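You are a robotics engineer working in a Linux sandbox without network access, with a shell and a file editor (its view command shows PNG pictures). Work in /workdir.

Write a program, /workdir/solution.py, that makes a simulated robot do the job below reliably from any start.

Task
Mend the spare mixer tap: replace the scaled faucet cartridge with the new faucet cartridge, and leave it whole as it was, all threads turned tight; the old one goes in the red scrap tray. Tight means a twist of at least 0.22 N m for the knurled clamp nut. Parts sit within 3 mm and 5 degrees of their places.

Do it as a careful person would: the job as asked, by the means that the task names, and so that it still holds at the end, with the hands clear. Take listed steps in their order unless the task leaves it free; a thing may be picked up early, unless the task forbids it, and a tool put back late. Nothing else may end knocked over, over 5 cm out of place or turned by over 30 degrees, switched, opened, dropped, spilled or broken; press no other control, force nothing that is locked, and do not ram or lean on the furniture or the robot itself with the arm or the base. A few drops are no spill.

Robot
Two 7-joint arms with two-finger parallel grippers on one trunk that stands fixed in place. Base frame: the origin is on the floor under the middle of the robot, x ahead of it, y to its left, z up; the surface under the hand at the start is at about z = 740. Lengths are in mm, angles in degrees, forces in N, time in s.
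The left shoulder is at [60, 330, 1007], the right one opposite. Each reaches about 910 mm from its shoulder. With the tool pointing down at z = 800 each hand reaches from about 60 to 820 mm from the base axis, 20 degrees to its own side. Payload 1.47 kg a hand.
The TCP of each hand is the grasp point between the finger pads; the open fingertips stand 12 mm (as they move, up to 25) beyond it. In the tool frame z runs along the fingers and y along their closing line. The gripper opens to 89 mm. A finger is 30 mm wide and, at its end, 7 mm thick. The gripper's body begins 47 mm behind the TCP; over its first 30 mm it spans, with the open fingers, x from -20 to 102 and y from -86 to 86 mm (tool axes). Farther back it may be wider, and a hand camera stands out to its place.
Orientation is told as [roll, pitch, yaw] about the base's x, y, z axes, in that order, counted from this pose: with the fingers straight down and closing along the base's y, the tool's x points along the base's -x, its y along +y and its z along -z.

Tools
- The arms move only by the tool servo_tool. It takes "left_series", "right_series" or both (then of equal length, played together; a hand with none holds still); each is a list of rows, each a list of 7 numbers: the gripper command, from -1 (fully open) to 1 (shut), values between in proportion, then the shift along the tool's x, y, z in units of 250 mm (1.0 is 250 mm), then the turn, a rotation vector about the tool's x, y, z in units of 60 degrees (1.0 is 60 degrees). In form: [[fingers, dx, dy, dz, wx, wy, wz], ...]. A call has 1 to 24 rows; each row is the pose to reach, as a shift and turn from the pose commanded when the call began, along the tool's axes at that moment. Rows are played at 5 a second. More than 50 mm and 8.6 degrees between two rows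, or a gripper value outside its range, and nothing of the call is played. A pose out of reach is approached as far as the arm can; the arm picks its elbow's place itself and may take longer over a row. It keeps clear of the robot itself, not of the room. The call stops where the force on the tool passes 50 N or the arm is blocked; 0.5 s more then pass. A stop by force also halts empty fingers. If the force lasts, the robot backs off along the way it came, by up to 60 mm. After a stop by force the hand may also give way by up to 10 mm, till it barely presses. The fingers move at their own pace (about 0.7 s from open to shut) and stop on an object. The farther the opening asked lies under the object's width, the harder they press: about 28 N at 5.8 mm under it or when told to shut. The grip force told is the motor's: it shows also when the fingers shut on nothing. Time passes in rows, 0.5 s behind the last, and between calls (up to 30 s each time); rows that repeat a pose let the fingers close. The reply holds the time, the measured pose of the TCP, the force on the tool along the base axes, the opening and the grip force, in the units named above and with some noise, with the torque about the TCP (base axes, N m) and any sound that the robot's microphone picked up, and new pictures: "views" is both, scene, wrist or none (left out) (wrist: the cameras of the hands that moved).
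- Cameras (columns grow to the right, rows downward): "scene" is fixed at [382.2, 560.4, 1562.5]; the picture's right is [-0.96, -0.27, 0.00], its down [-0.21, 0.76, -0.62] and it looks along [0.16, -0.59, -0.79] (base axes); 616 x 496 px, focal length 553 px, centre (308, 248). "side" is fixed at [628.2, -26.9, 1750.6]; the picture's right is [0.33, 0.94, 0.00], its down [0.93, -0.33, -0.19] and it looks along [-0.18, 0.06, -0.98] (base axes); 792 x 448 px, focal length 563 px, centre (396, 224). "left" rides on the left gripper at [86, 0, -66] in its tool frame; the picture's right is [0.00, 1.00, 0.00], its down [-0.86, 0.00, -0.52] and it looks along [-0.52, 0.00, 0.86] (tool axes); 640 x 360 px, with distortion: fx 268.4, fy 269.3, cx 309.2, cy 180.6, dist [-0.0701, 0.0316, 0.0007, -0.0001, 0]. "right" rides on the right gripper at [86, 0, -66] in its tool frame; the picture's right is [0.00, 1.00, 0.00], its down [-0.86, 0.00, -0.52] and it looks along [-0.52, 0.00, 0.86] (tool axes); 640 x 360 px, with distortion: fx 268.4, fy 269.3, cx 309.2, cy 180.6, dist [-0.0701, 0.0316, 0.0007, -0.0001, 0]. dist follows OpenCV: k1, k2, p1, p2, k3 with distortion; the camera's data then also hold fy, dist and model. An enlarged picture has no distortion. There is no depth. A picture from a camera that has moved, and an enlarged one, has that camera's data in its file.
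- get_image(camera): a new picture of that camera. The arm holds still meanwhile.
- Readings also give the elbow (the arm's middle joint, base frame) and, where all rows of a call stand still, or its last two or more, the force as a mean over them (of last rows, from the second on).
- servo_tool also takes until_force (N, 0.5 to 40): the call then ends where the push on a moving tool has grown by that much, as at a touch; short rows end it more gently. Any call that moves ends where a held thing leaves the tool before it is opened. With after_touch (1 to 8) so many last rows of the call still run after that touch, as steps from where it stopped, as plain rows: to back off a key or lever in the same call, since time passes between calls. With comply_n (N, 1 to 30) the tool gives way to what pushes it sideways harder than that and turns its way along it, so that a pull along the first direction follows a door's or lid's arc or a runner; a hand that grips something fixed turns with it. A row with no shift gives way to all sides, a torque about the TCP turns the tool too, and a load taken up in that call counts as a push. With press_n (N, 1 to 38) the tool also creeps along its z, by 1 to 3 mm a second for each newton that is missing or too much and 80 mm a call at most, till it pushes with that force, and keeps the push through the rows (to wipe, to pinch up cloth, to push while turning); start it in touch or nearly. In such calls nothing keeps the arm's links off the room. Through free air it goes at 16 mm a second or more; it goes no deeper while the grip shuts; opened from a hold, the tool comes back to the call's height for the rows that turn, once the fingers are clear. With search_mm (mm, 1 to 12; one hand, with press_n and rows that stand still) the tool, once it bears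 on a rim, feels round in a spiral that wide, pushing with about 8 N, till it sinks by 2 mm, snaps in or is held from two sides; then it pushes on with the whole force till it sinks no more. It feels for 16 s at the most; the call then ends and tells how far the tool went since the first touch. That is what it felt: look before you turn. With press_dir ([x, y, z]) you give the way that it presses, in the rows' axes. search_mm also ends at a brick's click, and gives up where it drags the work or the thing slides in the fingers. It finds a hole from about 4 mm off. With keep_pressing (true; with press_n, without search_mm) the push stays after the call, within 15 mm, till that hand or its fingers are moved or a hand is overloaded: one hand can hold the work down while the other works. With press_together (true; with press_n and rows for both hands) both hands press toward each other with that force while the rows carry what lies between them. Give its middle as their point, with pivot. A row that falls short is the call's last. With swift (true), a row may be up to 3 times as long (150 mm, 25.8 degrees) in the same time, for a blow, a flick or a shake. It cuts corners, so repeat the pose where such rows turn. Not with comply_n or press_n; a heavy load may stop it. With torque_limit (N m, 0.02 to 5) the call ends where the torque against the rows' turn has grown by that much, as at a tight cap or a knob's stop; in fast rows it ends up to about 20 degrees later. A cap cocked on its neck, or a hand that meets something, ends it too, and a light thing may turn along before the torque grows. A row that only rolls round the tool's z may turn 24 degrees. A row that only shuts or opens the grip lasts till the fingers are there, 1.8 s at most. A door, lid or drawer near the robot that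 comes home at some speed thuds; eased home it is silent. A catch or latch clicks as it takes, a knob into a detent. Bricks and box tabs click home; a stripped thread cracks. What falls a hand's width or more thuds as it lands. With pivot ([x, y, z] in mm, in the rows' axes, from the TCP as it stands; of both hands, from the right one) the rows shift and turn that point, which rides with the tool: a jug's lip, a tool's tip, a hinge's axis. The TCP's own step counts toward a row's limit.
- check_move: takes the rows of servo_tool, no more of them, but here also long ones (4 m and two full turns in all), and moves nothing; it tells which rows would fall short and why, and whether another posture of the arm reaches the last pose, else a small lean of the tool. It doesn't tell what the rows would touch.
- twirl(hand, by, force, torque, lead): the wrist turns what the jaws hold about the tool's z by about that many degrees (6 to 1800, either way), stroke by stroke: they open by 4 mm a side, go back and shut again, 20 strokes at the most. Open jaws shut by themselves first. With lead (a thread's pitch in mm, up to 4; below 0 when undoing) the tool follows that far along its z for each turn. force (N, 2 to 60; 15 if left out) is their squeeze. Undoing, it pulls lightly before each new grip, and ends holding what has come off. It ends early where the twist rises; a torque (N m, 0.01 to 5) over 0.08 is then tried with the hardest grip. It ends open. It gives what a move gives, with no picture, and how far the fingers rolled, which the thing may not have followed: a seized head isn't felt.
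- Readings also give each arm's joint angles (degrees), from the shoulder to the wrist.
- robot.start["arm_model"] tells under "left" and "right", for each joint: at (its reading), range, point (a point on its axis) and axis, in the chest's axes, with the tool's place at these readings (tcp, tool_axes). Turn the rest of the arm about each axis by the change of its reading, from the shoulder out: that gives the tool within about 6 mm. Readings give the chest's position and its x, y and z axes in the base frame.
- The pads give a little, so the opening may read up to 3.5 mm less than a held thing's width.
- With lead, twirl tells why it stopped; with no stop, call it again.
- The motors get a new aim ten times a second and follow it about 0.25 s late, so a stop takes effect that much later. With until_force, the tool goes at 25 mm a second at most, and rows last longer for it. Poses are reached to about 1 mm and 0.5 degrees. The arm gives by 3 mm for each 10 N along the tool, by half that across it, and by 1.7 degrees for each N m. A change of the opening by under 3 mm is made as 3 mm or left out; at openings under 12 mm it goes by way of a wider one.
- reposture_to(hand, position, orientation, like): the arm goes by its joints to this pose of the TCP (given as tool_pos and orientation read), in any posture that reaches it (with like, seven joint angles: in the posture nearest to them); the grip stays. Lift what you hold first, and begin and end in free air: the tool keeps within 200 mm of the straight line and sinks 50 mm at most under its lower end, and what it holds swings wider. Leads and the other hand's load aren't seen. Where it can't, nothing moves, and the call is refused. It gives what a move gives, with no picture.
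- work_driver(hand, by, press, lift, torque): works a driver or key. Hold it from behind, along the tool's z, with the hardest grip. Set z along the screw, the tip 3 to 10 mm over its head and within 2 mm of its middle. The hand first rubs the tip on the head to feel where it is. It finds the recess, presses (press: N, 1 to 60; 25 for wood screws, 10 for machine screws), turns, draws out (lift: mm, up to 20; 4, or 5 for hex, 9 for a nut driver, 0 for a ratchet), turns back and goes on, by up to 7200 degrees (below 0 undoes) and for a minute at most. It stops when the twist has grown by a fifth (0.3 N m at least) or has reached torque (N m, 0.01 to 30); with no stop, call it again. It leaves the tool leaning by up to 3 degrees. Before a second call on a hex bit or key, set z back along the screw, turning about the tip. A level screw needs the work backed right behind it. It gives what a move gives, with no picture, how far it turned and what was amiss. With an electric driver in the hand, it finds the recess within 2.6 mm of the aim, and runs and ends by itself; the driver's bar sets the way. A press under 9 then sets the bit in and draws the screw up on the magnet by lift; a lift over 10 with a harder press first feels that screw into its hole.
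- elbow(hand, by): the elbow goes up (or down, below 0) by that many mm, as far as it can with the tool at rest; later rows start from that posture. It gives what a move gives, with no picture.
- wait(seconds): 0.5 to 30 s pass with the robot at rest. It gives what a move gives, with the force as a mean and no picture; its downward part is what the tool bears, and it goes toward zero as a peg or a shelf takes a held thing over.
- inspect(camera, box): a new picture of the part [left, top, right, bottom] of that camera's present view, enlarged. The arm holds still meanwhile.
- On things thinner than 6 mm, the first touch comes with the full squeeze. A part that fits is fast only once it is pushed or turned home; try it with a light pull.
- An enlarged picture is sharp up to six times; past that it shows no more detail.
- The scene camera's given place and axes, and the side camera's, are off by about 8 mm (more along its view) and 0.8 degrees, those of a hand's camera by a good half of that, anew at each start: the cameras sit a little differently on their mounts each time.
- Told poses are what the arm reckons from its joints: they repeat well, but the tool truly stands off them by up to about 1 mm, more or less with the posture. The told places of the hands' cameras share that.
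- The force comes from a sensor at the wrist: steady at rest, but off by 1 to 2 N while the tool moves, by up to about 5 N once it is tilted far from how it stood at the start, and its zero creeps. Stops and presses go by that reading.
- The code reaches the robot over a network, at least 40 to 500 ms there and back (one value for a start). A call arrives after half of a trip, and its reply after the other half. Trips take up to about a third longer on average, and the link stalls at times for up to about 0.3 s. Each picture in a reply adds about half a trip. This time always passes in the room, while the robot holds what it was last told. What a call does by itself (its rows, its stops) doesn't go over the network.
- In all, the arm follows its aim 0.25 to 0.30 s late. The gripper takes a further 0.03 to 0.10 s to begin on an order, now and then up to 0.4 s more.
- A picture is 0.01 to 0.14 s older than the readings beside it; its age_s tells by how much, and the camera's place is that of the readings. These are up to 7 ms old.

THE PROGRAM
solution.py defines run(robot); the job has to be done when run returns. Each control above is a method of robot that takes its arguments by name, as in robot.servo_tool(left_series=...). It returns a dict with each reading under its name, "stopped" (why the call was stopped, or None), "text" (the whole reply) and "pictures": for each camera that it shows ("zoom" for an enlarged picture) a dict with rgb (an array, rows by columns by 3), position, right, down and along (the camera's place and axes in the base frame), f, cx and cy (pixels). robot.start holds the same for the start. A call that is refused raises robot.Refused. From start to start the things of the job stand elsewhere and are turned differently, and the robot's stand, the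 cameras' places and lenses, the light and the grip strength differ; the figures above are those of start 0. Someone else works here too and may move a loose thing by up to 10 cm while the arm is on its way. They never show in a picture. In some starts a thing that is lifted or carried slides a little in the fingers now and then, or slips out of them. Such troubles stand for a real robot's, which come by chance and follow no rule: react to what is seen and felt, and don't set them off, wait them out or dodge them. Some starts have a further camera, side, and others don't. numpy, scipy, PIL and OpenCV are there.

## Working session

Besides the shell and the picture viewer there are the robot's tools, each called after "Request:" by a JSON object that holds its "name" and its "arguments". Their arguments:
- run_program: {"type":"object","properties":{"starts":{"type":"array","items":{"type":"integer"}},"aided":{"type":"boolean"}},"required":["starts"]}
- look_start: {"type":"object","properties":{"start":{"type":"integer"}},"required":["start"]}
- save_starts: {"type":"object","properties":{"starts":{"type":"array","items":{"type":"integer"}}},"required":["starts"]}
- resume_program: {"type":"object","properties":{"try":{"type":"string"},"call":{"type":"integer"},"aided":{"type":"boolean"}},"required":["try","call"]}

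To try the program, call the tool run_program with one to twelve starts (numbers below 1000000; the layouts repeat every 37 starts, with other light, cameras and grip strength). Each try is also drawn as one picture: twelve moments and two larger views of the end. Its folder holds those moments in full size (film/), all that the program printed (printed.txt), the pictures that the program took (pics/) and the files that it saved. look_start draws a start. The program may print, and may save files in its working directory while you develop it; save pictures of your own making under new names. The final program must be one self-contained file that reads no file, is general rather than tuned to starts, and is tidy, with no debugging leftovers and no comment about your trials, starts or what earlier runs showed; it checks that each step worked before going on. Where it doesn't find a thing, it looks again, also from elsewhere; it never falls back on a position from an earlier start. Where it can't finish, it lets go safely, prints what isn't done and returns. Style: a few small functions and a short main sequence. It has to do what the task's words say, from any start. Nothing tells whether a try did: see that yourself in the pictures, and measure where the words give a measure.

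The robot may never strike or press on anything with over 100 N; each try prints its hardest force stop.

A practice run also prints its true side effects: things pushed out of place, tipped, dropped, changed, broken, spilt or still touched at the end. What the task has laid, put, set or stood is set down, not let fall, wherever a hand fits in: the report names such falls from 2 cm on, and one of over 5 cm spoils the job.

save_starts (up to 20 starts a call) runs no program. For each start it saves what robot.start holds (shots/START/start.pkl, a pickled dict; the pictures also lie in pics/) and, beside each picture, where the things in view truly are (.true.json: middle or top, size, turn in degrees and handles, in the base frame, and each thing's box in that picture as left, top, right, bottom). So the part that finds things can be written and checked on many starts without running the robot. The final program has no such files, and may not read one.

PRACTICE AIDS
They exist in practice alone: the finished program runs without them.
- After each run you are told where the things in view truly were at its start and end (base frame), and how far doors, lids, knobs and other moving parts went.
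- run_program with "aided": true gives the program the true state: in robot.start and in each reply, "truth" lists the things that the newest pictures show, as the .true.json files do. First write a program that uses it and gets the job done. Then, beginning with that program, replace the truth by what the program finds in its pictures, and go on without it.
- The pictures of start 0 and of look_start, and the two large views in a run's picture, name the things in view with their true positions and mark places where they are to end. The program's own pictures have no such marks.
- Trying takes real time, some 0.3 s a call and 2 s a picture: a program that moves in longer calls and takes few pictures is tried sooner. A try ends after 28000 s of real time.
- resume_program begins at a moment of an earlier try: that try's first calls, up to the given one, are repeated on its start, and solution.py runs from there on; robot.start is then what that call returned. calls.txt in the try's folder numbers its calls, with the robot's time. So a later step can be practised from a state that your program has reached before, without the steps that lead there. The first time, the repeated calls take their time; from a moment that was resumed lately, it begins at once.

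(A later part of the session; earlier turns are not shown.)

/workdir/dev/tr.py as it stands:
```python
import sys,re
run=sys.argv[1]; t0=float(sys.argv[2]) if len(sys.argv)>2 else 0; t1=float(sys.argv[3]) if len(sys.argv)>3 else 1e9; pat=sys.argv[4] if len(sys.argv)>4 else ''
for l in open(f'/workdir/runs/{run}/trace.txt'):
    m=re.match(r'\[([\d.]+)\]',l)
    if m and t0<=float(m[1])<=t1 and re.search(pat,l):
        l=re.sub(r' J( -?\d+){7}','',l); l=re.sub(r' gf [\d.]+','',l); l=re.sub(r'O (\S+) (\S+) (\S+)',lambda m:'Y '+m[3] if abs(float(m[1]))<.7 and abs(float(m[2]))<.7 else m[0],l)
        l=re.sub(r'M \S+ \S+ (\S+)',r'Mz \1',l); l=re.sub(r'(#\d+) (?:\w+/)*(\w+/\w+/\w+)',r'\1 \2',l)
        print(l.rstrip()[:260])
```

```bash
cd /workdir && python dev/tr.py 010_start0 160 400 | cut -c1-220
```

```text
[162.4] #86 lay_aside/put_down/feel r 20 until_force=4 P 586.4 -232.9 773.9 Y -19.9 F -0.3 -0.1 0.4 Mz 0.00 gap 47.2 |  nut:586.0 -233.0 756.0 y10 t0 stopped in row 20 (right hand): the force on the tool changed by as mu
[163.5] #87 put_down/let_go/jaws r 1  P 586.2 -231.8 773.8 Y -19.8 F -0.1 0.0 0.4 Mz -0.01 gap 72.9 |
[165.8] #88 look/travel/move r 8  P 584.7 -232.9 970.2 Y -19.3 F 0.1 0.0 0.1 Mz -0.01 gap 72.9 |
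[165.8] #89 locate/look/view r p006.png |
[165.8]   > spot nut True p6 585.0 -231.6 748.0 yaw -109.5 up 0.00 0.00 1.00 s0.58
[168.4] #90 look/travel/move r 8  P 559.0 -18.7 968.8 Y 2.0 F 0.1 -0.1 0.0 Mz 0.00 gap 72.9 |
[168.4] #91 locate/look/view r p007.png |
[168.4]   > spot tap True p7 556.7 -18.1 748.0 yaw -179.8 up 0.00 0.00 1.00 s0.97
[170.3] #92 take_off/feel_top/jaws r 1  P 559.0 -19.0 968.9 Y 2.0 F 0.0 -0.1 0.1 Mz 0.00 gap 0.0 |
[171.3] #93 feel_top/travel/move r 2  P 557.7 -19.4 970.5 Y 0.3 F 0.0 0.0 0.0 Mz 0.00 gap 0.0 |
[174.7] #94 take_off/feel_top/feel r 13 until_force=4 P 558.2 -18.9 929.3 Y 0.3 F -0.4 -0.1 0.9 Mz -0.01 gap 0.0 |  old:560.0 -20.0 868.0 y-90 t0 stopped in row 13 (right hand): the force on the tool changed by as much a
[174.7]   > feel_top old 0.8 seated {142: np.float64(0.5), 104: np.float64(0.7615384615384073), 107: np.float64(1.069230769230785)} axis 558.1 -18.9 748.0 yaw -179.8 up 0.00 0.00 1.00
[175.5] #95 scrap/take_off r 1  P 557.9 -19.1 933.6 Y 0.3 F 0.1 0.2 0.0 Mz 0.00 gap 0.0 |  old:559.0 -20.0 868.0 y-90 t0
[176.8] #96 take_off/let_go/jaws r 1  P 557.9 -19.1 933.6 Y 0.3 F 0.1 0.2 0.1 Mz 0.00 gap 35.9 |
[178.7] #97 scrap/take_off/feel r 6 until_force=5 P 558.1 -18.7 909.7 Y 0.3 F 0.0 0.0 0.4 Mz -0.01 gap 35.9 |
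[179.9] #98 grip/shut/jaws r 1  P 558.2 -18.7 909.8 Y 0.3 F 0.1 0.0 0.5 Mz -0.01 gap 10.1 |  old:559.0 -19.0 868.0 y-90 t1
[181.2] #99 grip/let_go/jaws r 1  P 558.2 -18.7 909.8 Y 0.3 F 0.0 0.0 0.5 Mz -0.01 gap 35.9 |  old:559.0 -20.0 868.0 y-90 t0
[182.6] #100 take_off/grip/stroke r 4  P 558.5 -18.8 909.6 Y -90.1 F -0.2 0.0 0.5 Mz 0.00 gap 35.9 |
[184.1] #101 grip/shut/jaws r 1  P 558.5 -18.5 909.7 Y -89.9 F 0.1 0.0 0.3 Mz -0.01 gap 10.1 |  old:560.0 -20.0 868.0 y-90 t0
[187.0] #102 scrap/take_off/feel r 11 until_force=25 P 558.4 -18.7 950.0 Y -89.9 F 0.0 0.0 -0.5 Mz -0.01 gap 10.1 |  old:559.0 -20.0 908.0 y-90 t0
[188.3] #103 travel/rise/move r 2  P 558.4 -18.6 970.1 Y -89.9 F -0.1 0.0 -0.4 Mz -0.01 gap 10.1 |  old:560.0 -20.0 928.0 y-90 t0
[189.7] #104 put_down/travel/stroke r 4  P 558.4 -18.8 969.7 Y 1.9 F 0.2 0.0 -0.3 Mz -0.02 gap 10.1 |  old:559.0 -18.0 928.0 y2 t0
[191.8] #105 put_down/travel/move r 7  P 384.8 47.1 970.2 Y 19.3 F 0.0 0.0 -0.4 Mz -0.02 gap 10.1 |  old:385.0 48.0 928.0 y19 t1
[193.3] #106 put_down/travel/move r 4  P 385.8 47.1 894.8 Y 19.3 F -0.1 0.1 -0.2 Mz 0.00 gap 10.1 |  old:386.0 48.0 853.0 y19 t0
[197.8] #107 lay_aside/put_down/feel r 20 until_force=4 P 386.4 48.3 825.7 Y 19.3 F 0.2 -0.1 0.4 Mz -0.01 gap 10.1 |  old:386.0 49.0 784.0 y19 t0 stopped in row 20 (right hand): the force on the tool changed by as much a
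[199.1] #108 put_down/let_go/jaws r 1  P 386.4 48.3 825.7 Y 19.3 F 0.1 0.0 0.3 Mz -0.01 gap 35.9 |
[200.9] #109 look/travel/move r 6  P 386.0 46.8 969.9 Y 19.3 F 0.0 0.0 0.2 Mz -0.01 gap 35.9 |
[200.9] #110 locate/look/view r p008.png |
[200.9]   > spot old True p8 383.9 49.5 748.0 yaw 115.7 up 0.00 0.00 1.00 s0.90
[200.9] #111 locate/look/view r p009.png |
[200.9]   > spot old True p9 383.9 49.5 748.0 yaw 115.7 up 0.00 0.00 1.00 s0.89
[205.5] #112 travel/park/move r 16  P 298.3 -419.6 1019.1 Y -45.0 F 0.0 0.2 0.4 Mz -0.01 gap 35.9 |
[208.7] #113 look/travel/move l 13  P 383.2 49.2 970.0 Y -10.9 F 0.0 0.5 0.1 Mz 0.00 gap 88.9 |
[208.7] #114 locate/look/view l p010.png |
[208.7]   > spot old True p10 384.8 46.5 748.0 yaw 119.2 up 0.00 0.00 1.00 s0.88
[212.6] #115 pick_up/travel/stroke l 14  P 383.6 49.7 969.9 Y -60.6 F 0.1 0.4 0.1 Mz 0.00 gap 35.9 |
[214.2] #116 pick_up/travel/move l 5  P 384.5 46.6 870.8 Y -60.9 F 0.2 0.1 0.2 Mz 0.00 gap 35.9 |
[214.2] #117 pick_up/verify/view l p011.png |
[214.2]   > verify old p11 385.1 47.6 748.0 yaw 119.2 up 0.00 0.00 1.00
[217.6] #118 fetch/pick_up/feel l 12 until_force=5 P 385.4 47.3 825.3 Y -60.9 F 0.0 0.1 0.2 Mz -0.01 gap 35.9 |
[217.6] #119 pick_up/verify/view l p012.png |
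[217.6]   > verify old p12 385.1 47.6 748.0 yaw 121.2 up 0.00 0.00 1.00
[219.0] #120 fetch/pick_up/move l 2  P 384.6 47.2 825.2 Y -58.9 F 0.0 0.2 0.3 Mz 0.00 gap 35.9 |
[220.3] #121 grip/shut/jaws l 1  P 384.6 47.1 825.3 Y -58.9 F -0.3 0.1 0.3 Mz 0.00 gap 10.1 |  old:384.0 47.0 784.0 y32 t1
[222.1] #122 travel/rise/move l 6  P 385.0 48.0 970.2 Y -58.9 F 0.1 0.0 -0.6 Mz -0.01 gap 10.1 |  old:384.0 48.0 929.0 y32 t1
[229.0] #123 look/travel/unfold l 0  P 616.6 270.2 1049.7 Y 24.0 F 0.1 -0.1 -0.4 Mz -0.01 gap 10.1 |  old:616.0 270.0 1009.0 y115 t1
[230.5] #124 look/travel/move l 4  P 566.2 274.5 970.4 Y 23.5 F 0.1 0.1 -0.4 Mz 0.00 gap 10.1 |  old:566.0 274.0 929.0 y114 t1
[230.5] #125 locate/look/view l p013.png |
[230.5]   > spot tray True p13 567.6 269.0 748.0 yaw -0.0 up 0.00 0.00 1.00 s0.84
[232.3] #126 put_down/travel/move l 4  P 567.7 268.9 899.0 Y 23.1 F 0.0 0.1 -0.3 Mz -0.01 gap 10.1 |  old:567.0 269.0 858.0 y114 t1
[236.9] #127 scrap/put_down/feel l 20 until_force=4 P 568.3 269.1 829.3 Y 23.1 F -0.2 0.2 0.4 Mz -0.01 gap 10.1 |  old:567.0 269.0 788.0 y114 t1 stopped in row 20 (left hand): the force on the tool changed by as much as 
[237.9] #128 put_down/let_go/jaws l 1  P 568.3 269.2 829.2 Y 23.1 F -0.2 0.1 0.1 Mz -0.01 gap 35.9 |  old:568.0 269.0 788.0 y114 t0
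[239.8] #129 look/travel/move l 6  P 566.4 269.2 970.3 Y 23.1 F 0.0 0.3 -0.1 Mz -0.01 gap 35.9 |
[239.8] #130 locate/look/view l p014.png |
[239.8]   > spot old True p14 569.4 268.5 752.0 yaw -147.4 up 0.00 0.00 1.00 s0.93
[244.6] #131 look/travel/move l 18  P 450.9 -238.2 966.3 Y -25.5 F 0.0 0.4 0.2 Mz -0.01 gap 35.9 |
[244.6] #132 locate/look/view l p015.png |
[244.6]   > spot new True p15 449.5 -236.6 748.0 yaw 0.0 up 0.00 0.00 1.00 s0.70
[250.3] #133 travel/park/move l 23  P 298.9 420.0 1017.4 Y 45.0 F -0.1 -0.1 0.1 Mz -0.01 gap 35.9 |
[252.7] #134 look/travel/move r 9  P 449.6 -236.0 970.1 Y -16.3 F -0.1 -0.1 0.3 Mz -0.02 gap 35.9 |
[252.7] #135 locate/look/view r p016.png |
[252.7]   > spot new True p16 449.5 -234.0 748.0 yaw 0.0 up 0.00 0.00 1.00 s0.61
[254.4] #136 find_lug/travel/move r 3  P 449.4 -234.5 907.4 Y -16.4 F -0.1 0.1 0.3 Mz -0.01 gap 35.9 |
[254.4] #137 pick_up/find_lug/view r p017.png |
[256.0] #138 travel/rise/move r 3  P 449.6 -234.7 970.6 Y -16.4 F 0.1 0.2 0.2 Mz -0.02 gap 35.9 |
[257.7] #139 find_lug/travel/stroke r 5  P 449.5 -234.7 970.4 Y -116.4 F 0.3 0.0 0.1 Mz -0.02 gap 35.9 |
[258.9] #140 find_lug/travel/move r 3  P 449.0 -233.9 907.8 Y -115.7 F -0.1 0.1 0.4 Mz -0.02 gap 35.9 |
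[258.9] #141 pick_up/find_lug/view r p018.png |
[260.6] #142 travel/rise/move r 3  P 448.6 -234.0 969.7 Y -115.7 F 0.0 0.0 0.1 Mz -0.02 gap 35.9 |
[262.3] #143 find_lug/travel/stroke r 5  P 449.5 -234.4 970.4 Y 143.4 F 0.1 0.1 0.1 Mz -0.01 gap 35.9 |
[263.6] #144 find_lug/travel/move r 3  P 449.0 -234.1 907.5 Y 144.0 F 0.1 0.0 0.4 Mz -0.01 gap 35.9 |
[263.6] #145 pick_up/find_lug/view r p019.png |
[263.6]   > find_lug 448.3 -235.8 748.0 yaw -96.2 up -0.00 0.00 1.00
[265.3] #146 travel/rise/move r 3  P 449.4 -233.5 970.1 Y 144.0 F 0.0 0.0 0.1 Mz 0.00 gap 35.9 |
[267.3] #147 pick_up/travel/move r 7  P 448.2 -235.9 970.0 Y 174.0 F 0.1 -0.1 0.2 Mz -0.01 gap 35.9 |
[269.0] #148 pick_up/travel/move r 5  P 448.3 -235.8 870.8 Y 173.9 F 0.1 0.1 0.3 Mz -0.01 gap 35.9 |
[269.0] #149 pick_up/verify/view r p020.png |
[269.0]   > verify new p20 448.9 -236.3 748.0 yaw -96.2 up 0.00 0.00 1.00
[272.5] #150 fetch/pick_up/feel r 12 until_force=5 P 448.8 -235.6 825.3 Y 173.9 F 0.1 0.2 0.3 Mz -0.01 gap 35.9 |
[272.5] #151 pick_up/verify/view r p021.png |
[272.5]   > verify new p21 450.6 -235.9 748.0 yaw -96.2 up 0.00 0.00 1.00
[273.9] #152 fetch/pick_up/move r 2  P 450.8 -236.1 825.2 Y 173.9 F 0.0 0.2 0.4 Mz -0.02 gap 35.9 |
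[275.2] #153 grip/shut/jaws r 1  P 450.8 -236.1 825.0 Y 173.9 F 0.1 0.3 0.4 Mz -0.01 gap 10.1 |  new:450.0 -238.0 784.0 y174 t1
[276.5] #154 grip/let_go/jaws r 1  P 450.9 -236.1 825.0 Y 173.9 F 0.1 0.2 0.2 Mz -0.01 gap 35.9 |  new:450.0 -237.0 784.0 y174 t0
[277.9] #155 pick_up/grip/stroke r 4  P 450.8 -235.9 825.0 Y -96.2 F 0.0 0.2 0.3 Mz 0.01 gap 35.9 |
[279.2] #156 grip/shut/jaws r 1  P 450.8 -235.9 825.0 Y -96.3 F 0.0 0.1 0.3 Mz 0.00 gap 10.1 |
[281.1] #157 travel/rise/move r 6  P 451.0 -236.1 970.2 Y -96.3 F -0.1 -0.1 -0.2 Mz 0.00 gap 10.1 |  new:451.0 -238.0 929.0 y174 t0
[283.4] #158 look/travel/unfold r 0  P 534.8 -33.2 1049.9 Y 1.9 F 0.1 0.0 -0.4 Mz -0.01 gap 10.1 |  new:536.0 -34.0 1009.0 y-88 t1
[284.9] #159 look/travel/move r 4  P 558.6 -18.0 969.8 Y 2.0 F 0.0 0.0 -0.3 Mz -0.01 gap 10.1 |  new:560.0 -19.0 929.0 y-88 t0
[284.9] #160 locate/look/view r p022.png |
[284.9]   > spot tap True p22 556.6 -17.9 748.0 yaw -179.8 up 0.00 0.00 1.00 s0.93
[286.4] #161 set_on/travel/move r 2  P 559.2 -19.5 969.8 Y 0.5 F 0.1 0.2 -0.4 Mz -0.01 gap 10.1 |  new:560.0 -20.0 929.0 y-89 t0
[287.4] #162 set_on/travel/move r 2  P 558.3 -17.5 970.9 Y 0.0 F -0.1 0.1 -0.3 Mz 0.00 gap 10.1 |  new:559.0 -18.0 930.0 y-90 t1
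[288.5] #163 set_on/travel/move r 2  P 558.6 -19.0 970.3 Y 0.5 F 0.0 0.3 -0.2 Mz 0.00 gap 10.1 |  new:560.0 -19.0 929.0 y-89 t0
[292.7] #164 fit/set_on/feel r 17 until_force=4 P 558.2 -19.1 909.3 Y 0.5 F -0.1 -0.2 0.4 Mz -0.02 gap 10.1 |  new:559.0 -19.0 868.0 y-89 t0 stopped in row 17 (right hand): the force on the tool changed by as much as was
[293.8] #165 set_on/let_go/jaws r 1  P 558.2 -19.1 909.2 Y 0.5 F -0.3 0.3 0.3 Mz -0.02 gap 35.9 |
[295.1] #166 look/travel/move r 3  P 558.3 -17.8 969.6 Y 1.8 F 0.0 -0.2 -0.1 Mz -0.01 gap 35.9 |
[295.1] #167 locate/look/view r p023.png |
[295.1]   > spot tap True p23 556.8 -18.2 748.0 yaw 180.0 up 0.00 0.00 1.00 s0.96
[296.7] #168 fit/feel_top/jaws r 1  P 558.4 -17.6 969.7 Y 1.8 F 0.0 0.0 0.1 Mz -0.01 gap 0.0 |
[297.8] #169 feel_top/travel/move r 2  P 558.4 -18.8 969.8 Y 0.2 F 0.1 0.2 -0.1 Mz -0.01 gap 0.0 |
[301.0] #170 fit/feel_top/feel r 11 until_force=4 P 559.2 -18.1 929.2 Y 0.3 F 0.0 0.1 0.8 Mz 0.00 gap 0.0 |  stopped in row 11 (right hand): the force on the tool changed by as much as was asked; the commanded pose now l
[301.0]   > feel_top new 0.7 seated {142: np.float64(0.5), 104: np.float64(0.7615384615384073), 107: np.float64(1.069230769230785), 84: np.float64(0.7999999999999545)} axis 558.5 -18.5 748.0 yaw 180.0 up 0.00 0.00 1.00
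[302.3] #171 travel/rise/move r 3  P 558.7 -18.8 969.5 Y 0.2 F 0.1 0.1 0.3 Mz -0.01 gap 0.0 |
[304.6] #172 look/travel/move r 8  P 584.1 -231.9 969.2 Y -19.6 F 0.0 0.0 0.1 Mz -0.01 gap 0.0 |
[304.6] #173 locate/look/view r p024.png |
[304.6]   > spot nut True p24 585.0 -231.1 748.0 yaw -109.5 up 0.00 0.00 1.00 s0.58
[306.0] #174 pick_up/travel/stroke r 2  P 584.3 -232.0 969.0 Y -64.7 F -0.1 0.1 0.3 Mz -0.02 gap 73.3 |
[307.9] #175 pick_up/travel/move r 6  P 584.2 -230.5 818.0 Y -64.4 F 0.2 0.2 0.2 Mz -0.01 gap 73.3 |  nut:577.0 -223.0 756.0 y9 t0
[307.9] #176 pick_up/verify/view r p025.png |  nut:553.0 -193.0 756.0 y9 t0
[307.9] PRINT fit nut: it is not where it was
[310.1] #177 travel/rise/move r 6  P 585.0 -229.9 970.3 Y -64.4 F 0.2 0.0 0.2 Mz -0.02 gap 73.3 |  nut:524.0 -157.0 756.0 y8 t0
[311.1] #178 look/travel/stroke r 2  P 585.3 -230.2 970.2 Y -19.0 F 0.2 -0.4 0.5 Mz 0.00 gap 73.3 |
[311.1] #179 locate/look/view r p026.png |
[311.1]   > spot nut False p26 585.0 -231.1 748.0 yaw -109.5 up 0.00 0.00 1.00 s-0.27
[312.9] #180 look/travel/move r 3  P 640.0 -200.3 970.0 Y -17.5 F 0.0 0.2 0.0 Mz -0.01 gap 73.3 |
[312.9] #181 locate/look/view r p027.png |
[312.9]   > spot nut False p27 585.0 -231.1 748.0 yaw -109.5 up 0.00 0.00 1.00 s-0.29
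[315.4] #182 look/travel/move r 7  P 459.9 -199.5 970.5 Y -12.1 F 0.1 -0.1 0.3 Mz -0.01 gap 73.3 |
[315.4] #183 locate/look/view r p028.png |
[315.4]   > spot nut True p28 528.1 -154.0 764.0 yaw 180.0 up -0.00 0.00 -1.00 s0.56
[318.0] #184 look/travel/unfold r 0  P 584.1 -132.3 1050.1 Y -9.4 F 0.1 0.0 0.3 Mz -0.02 gap 73.3 |
[319.7] #185 look/travel/move r 5  P 527.9 -155.2 969.5 Y -9.4 F -0.3 0.2 0.4 Mz 0.00 gap 73.3 |
[319.7] #186 locate/look/view r p029.png |
[319.7]   > spot nut True p29 527.4 -156.8 764.0 yaw 180.0 up -0.00 0.00 -1.00 s0.40
[319.7] PRINT Stopped: it does not lie the right way up. Not done: fit nut, fit dome, fit lever
[323.7] #187 withdraw/park/move r 13  P 299.9 -419.0 1020.3 Y -45.2 F -0.1 0.0 0.2 Mz -0.02 gap 73.3 |
```

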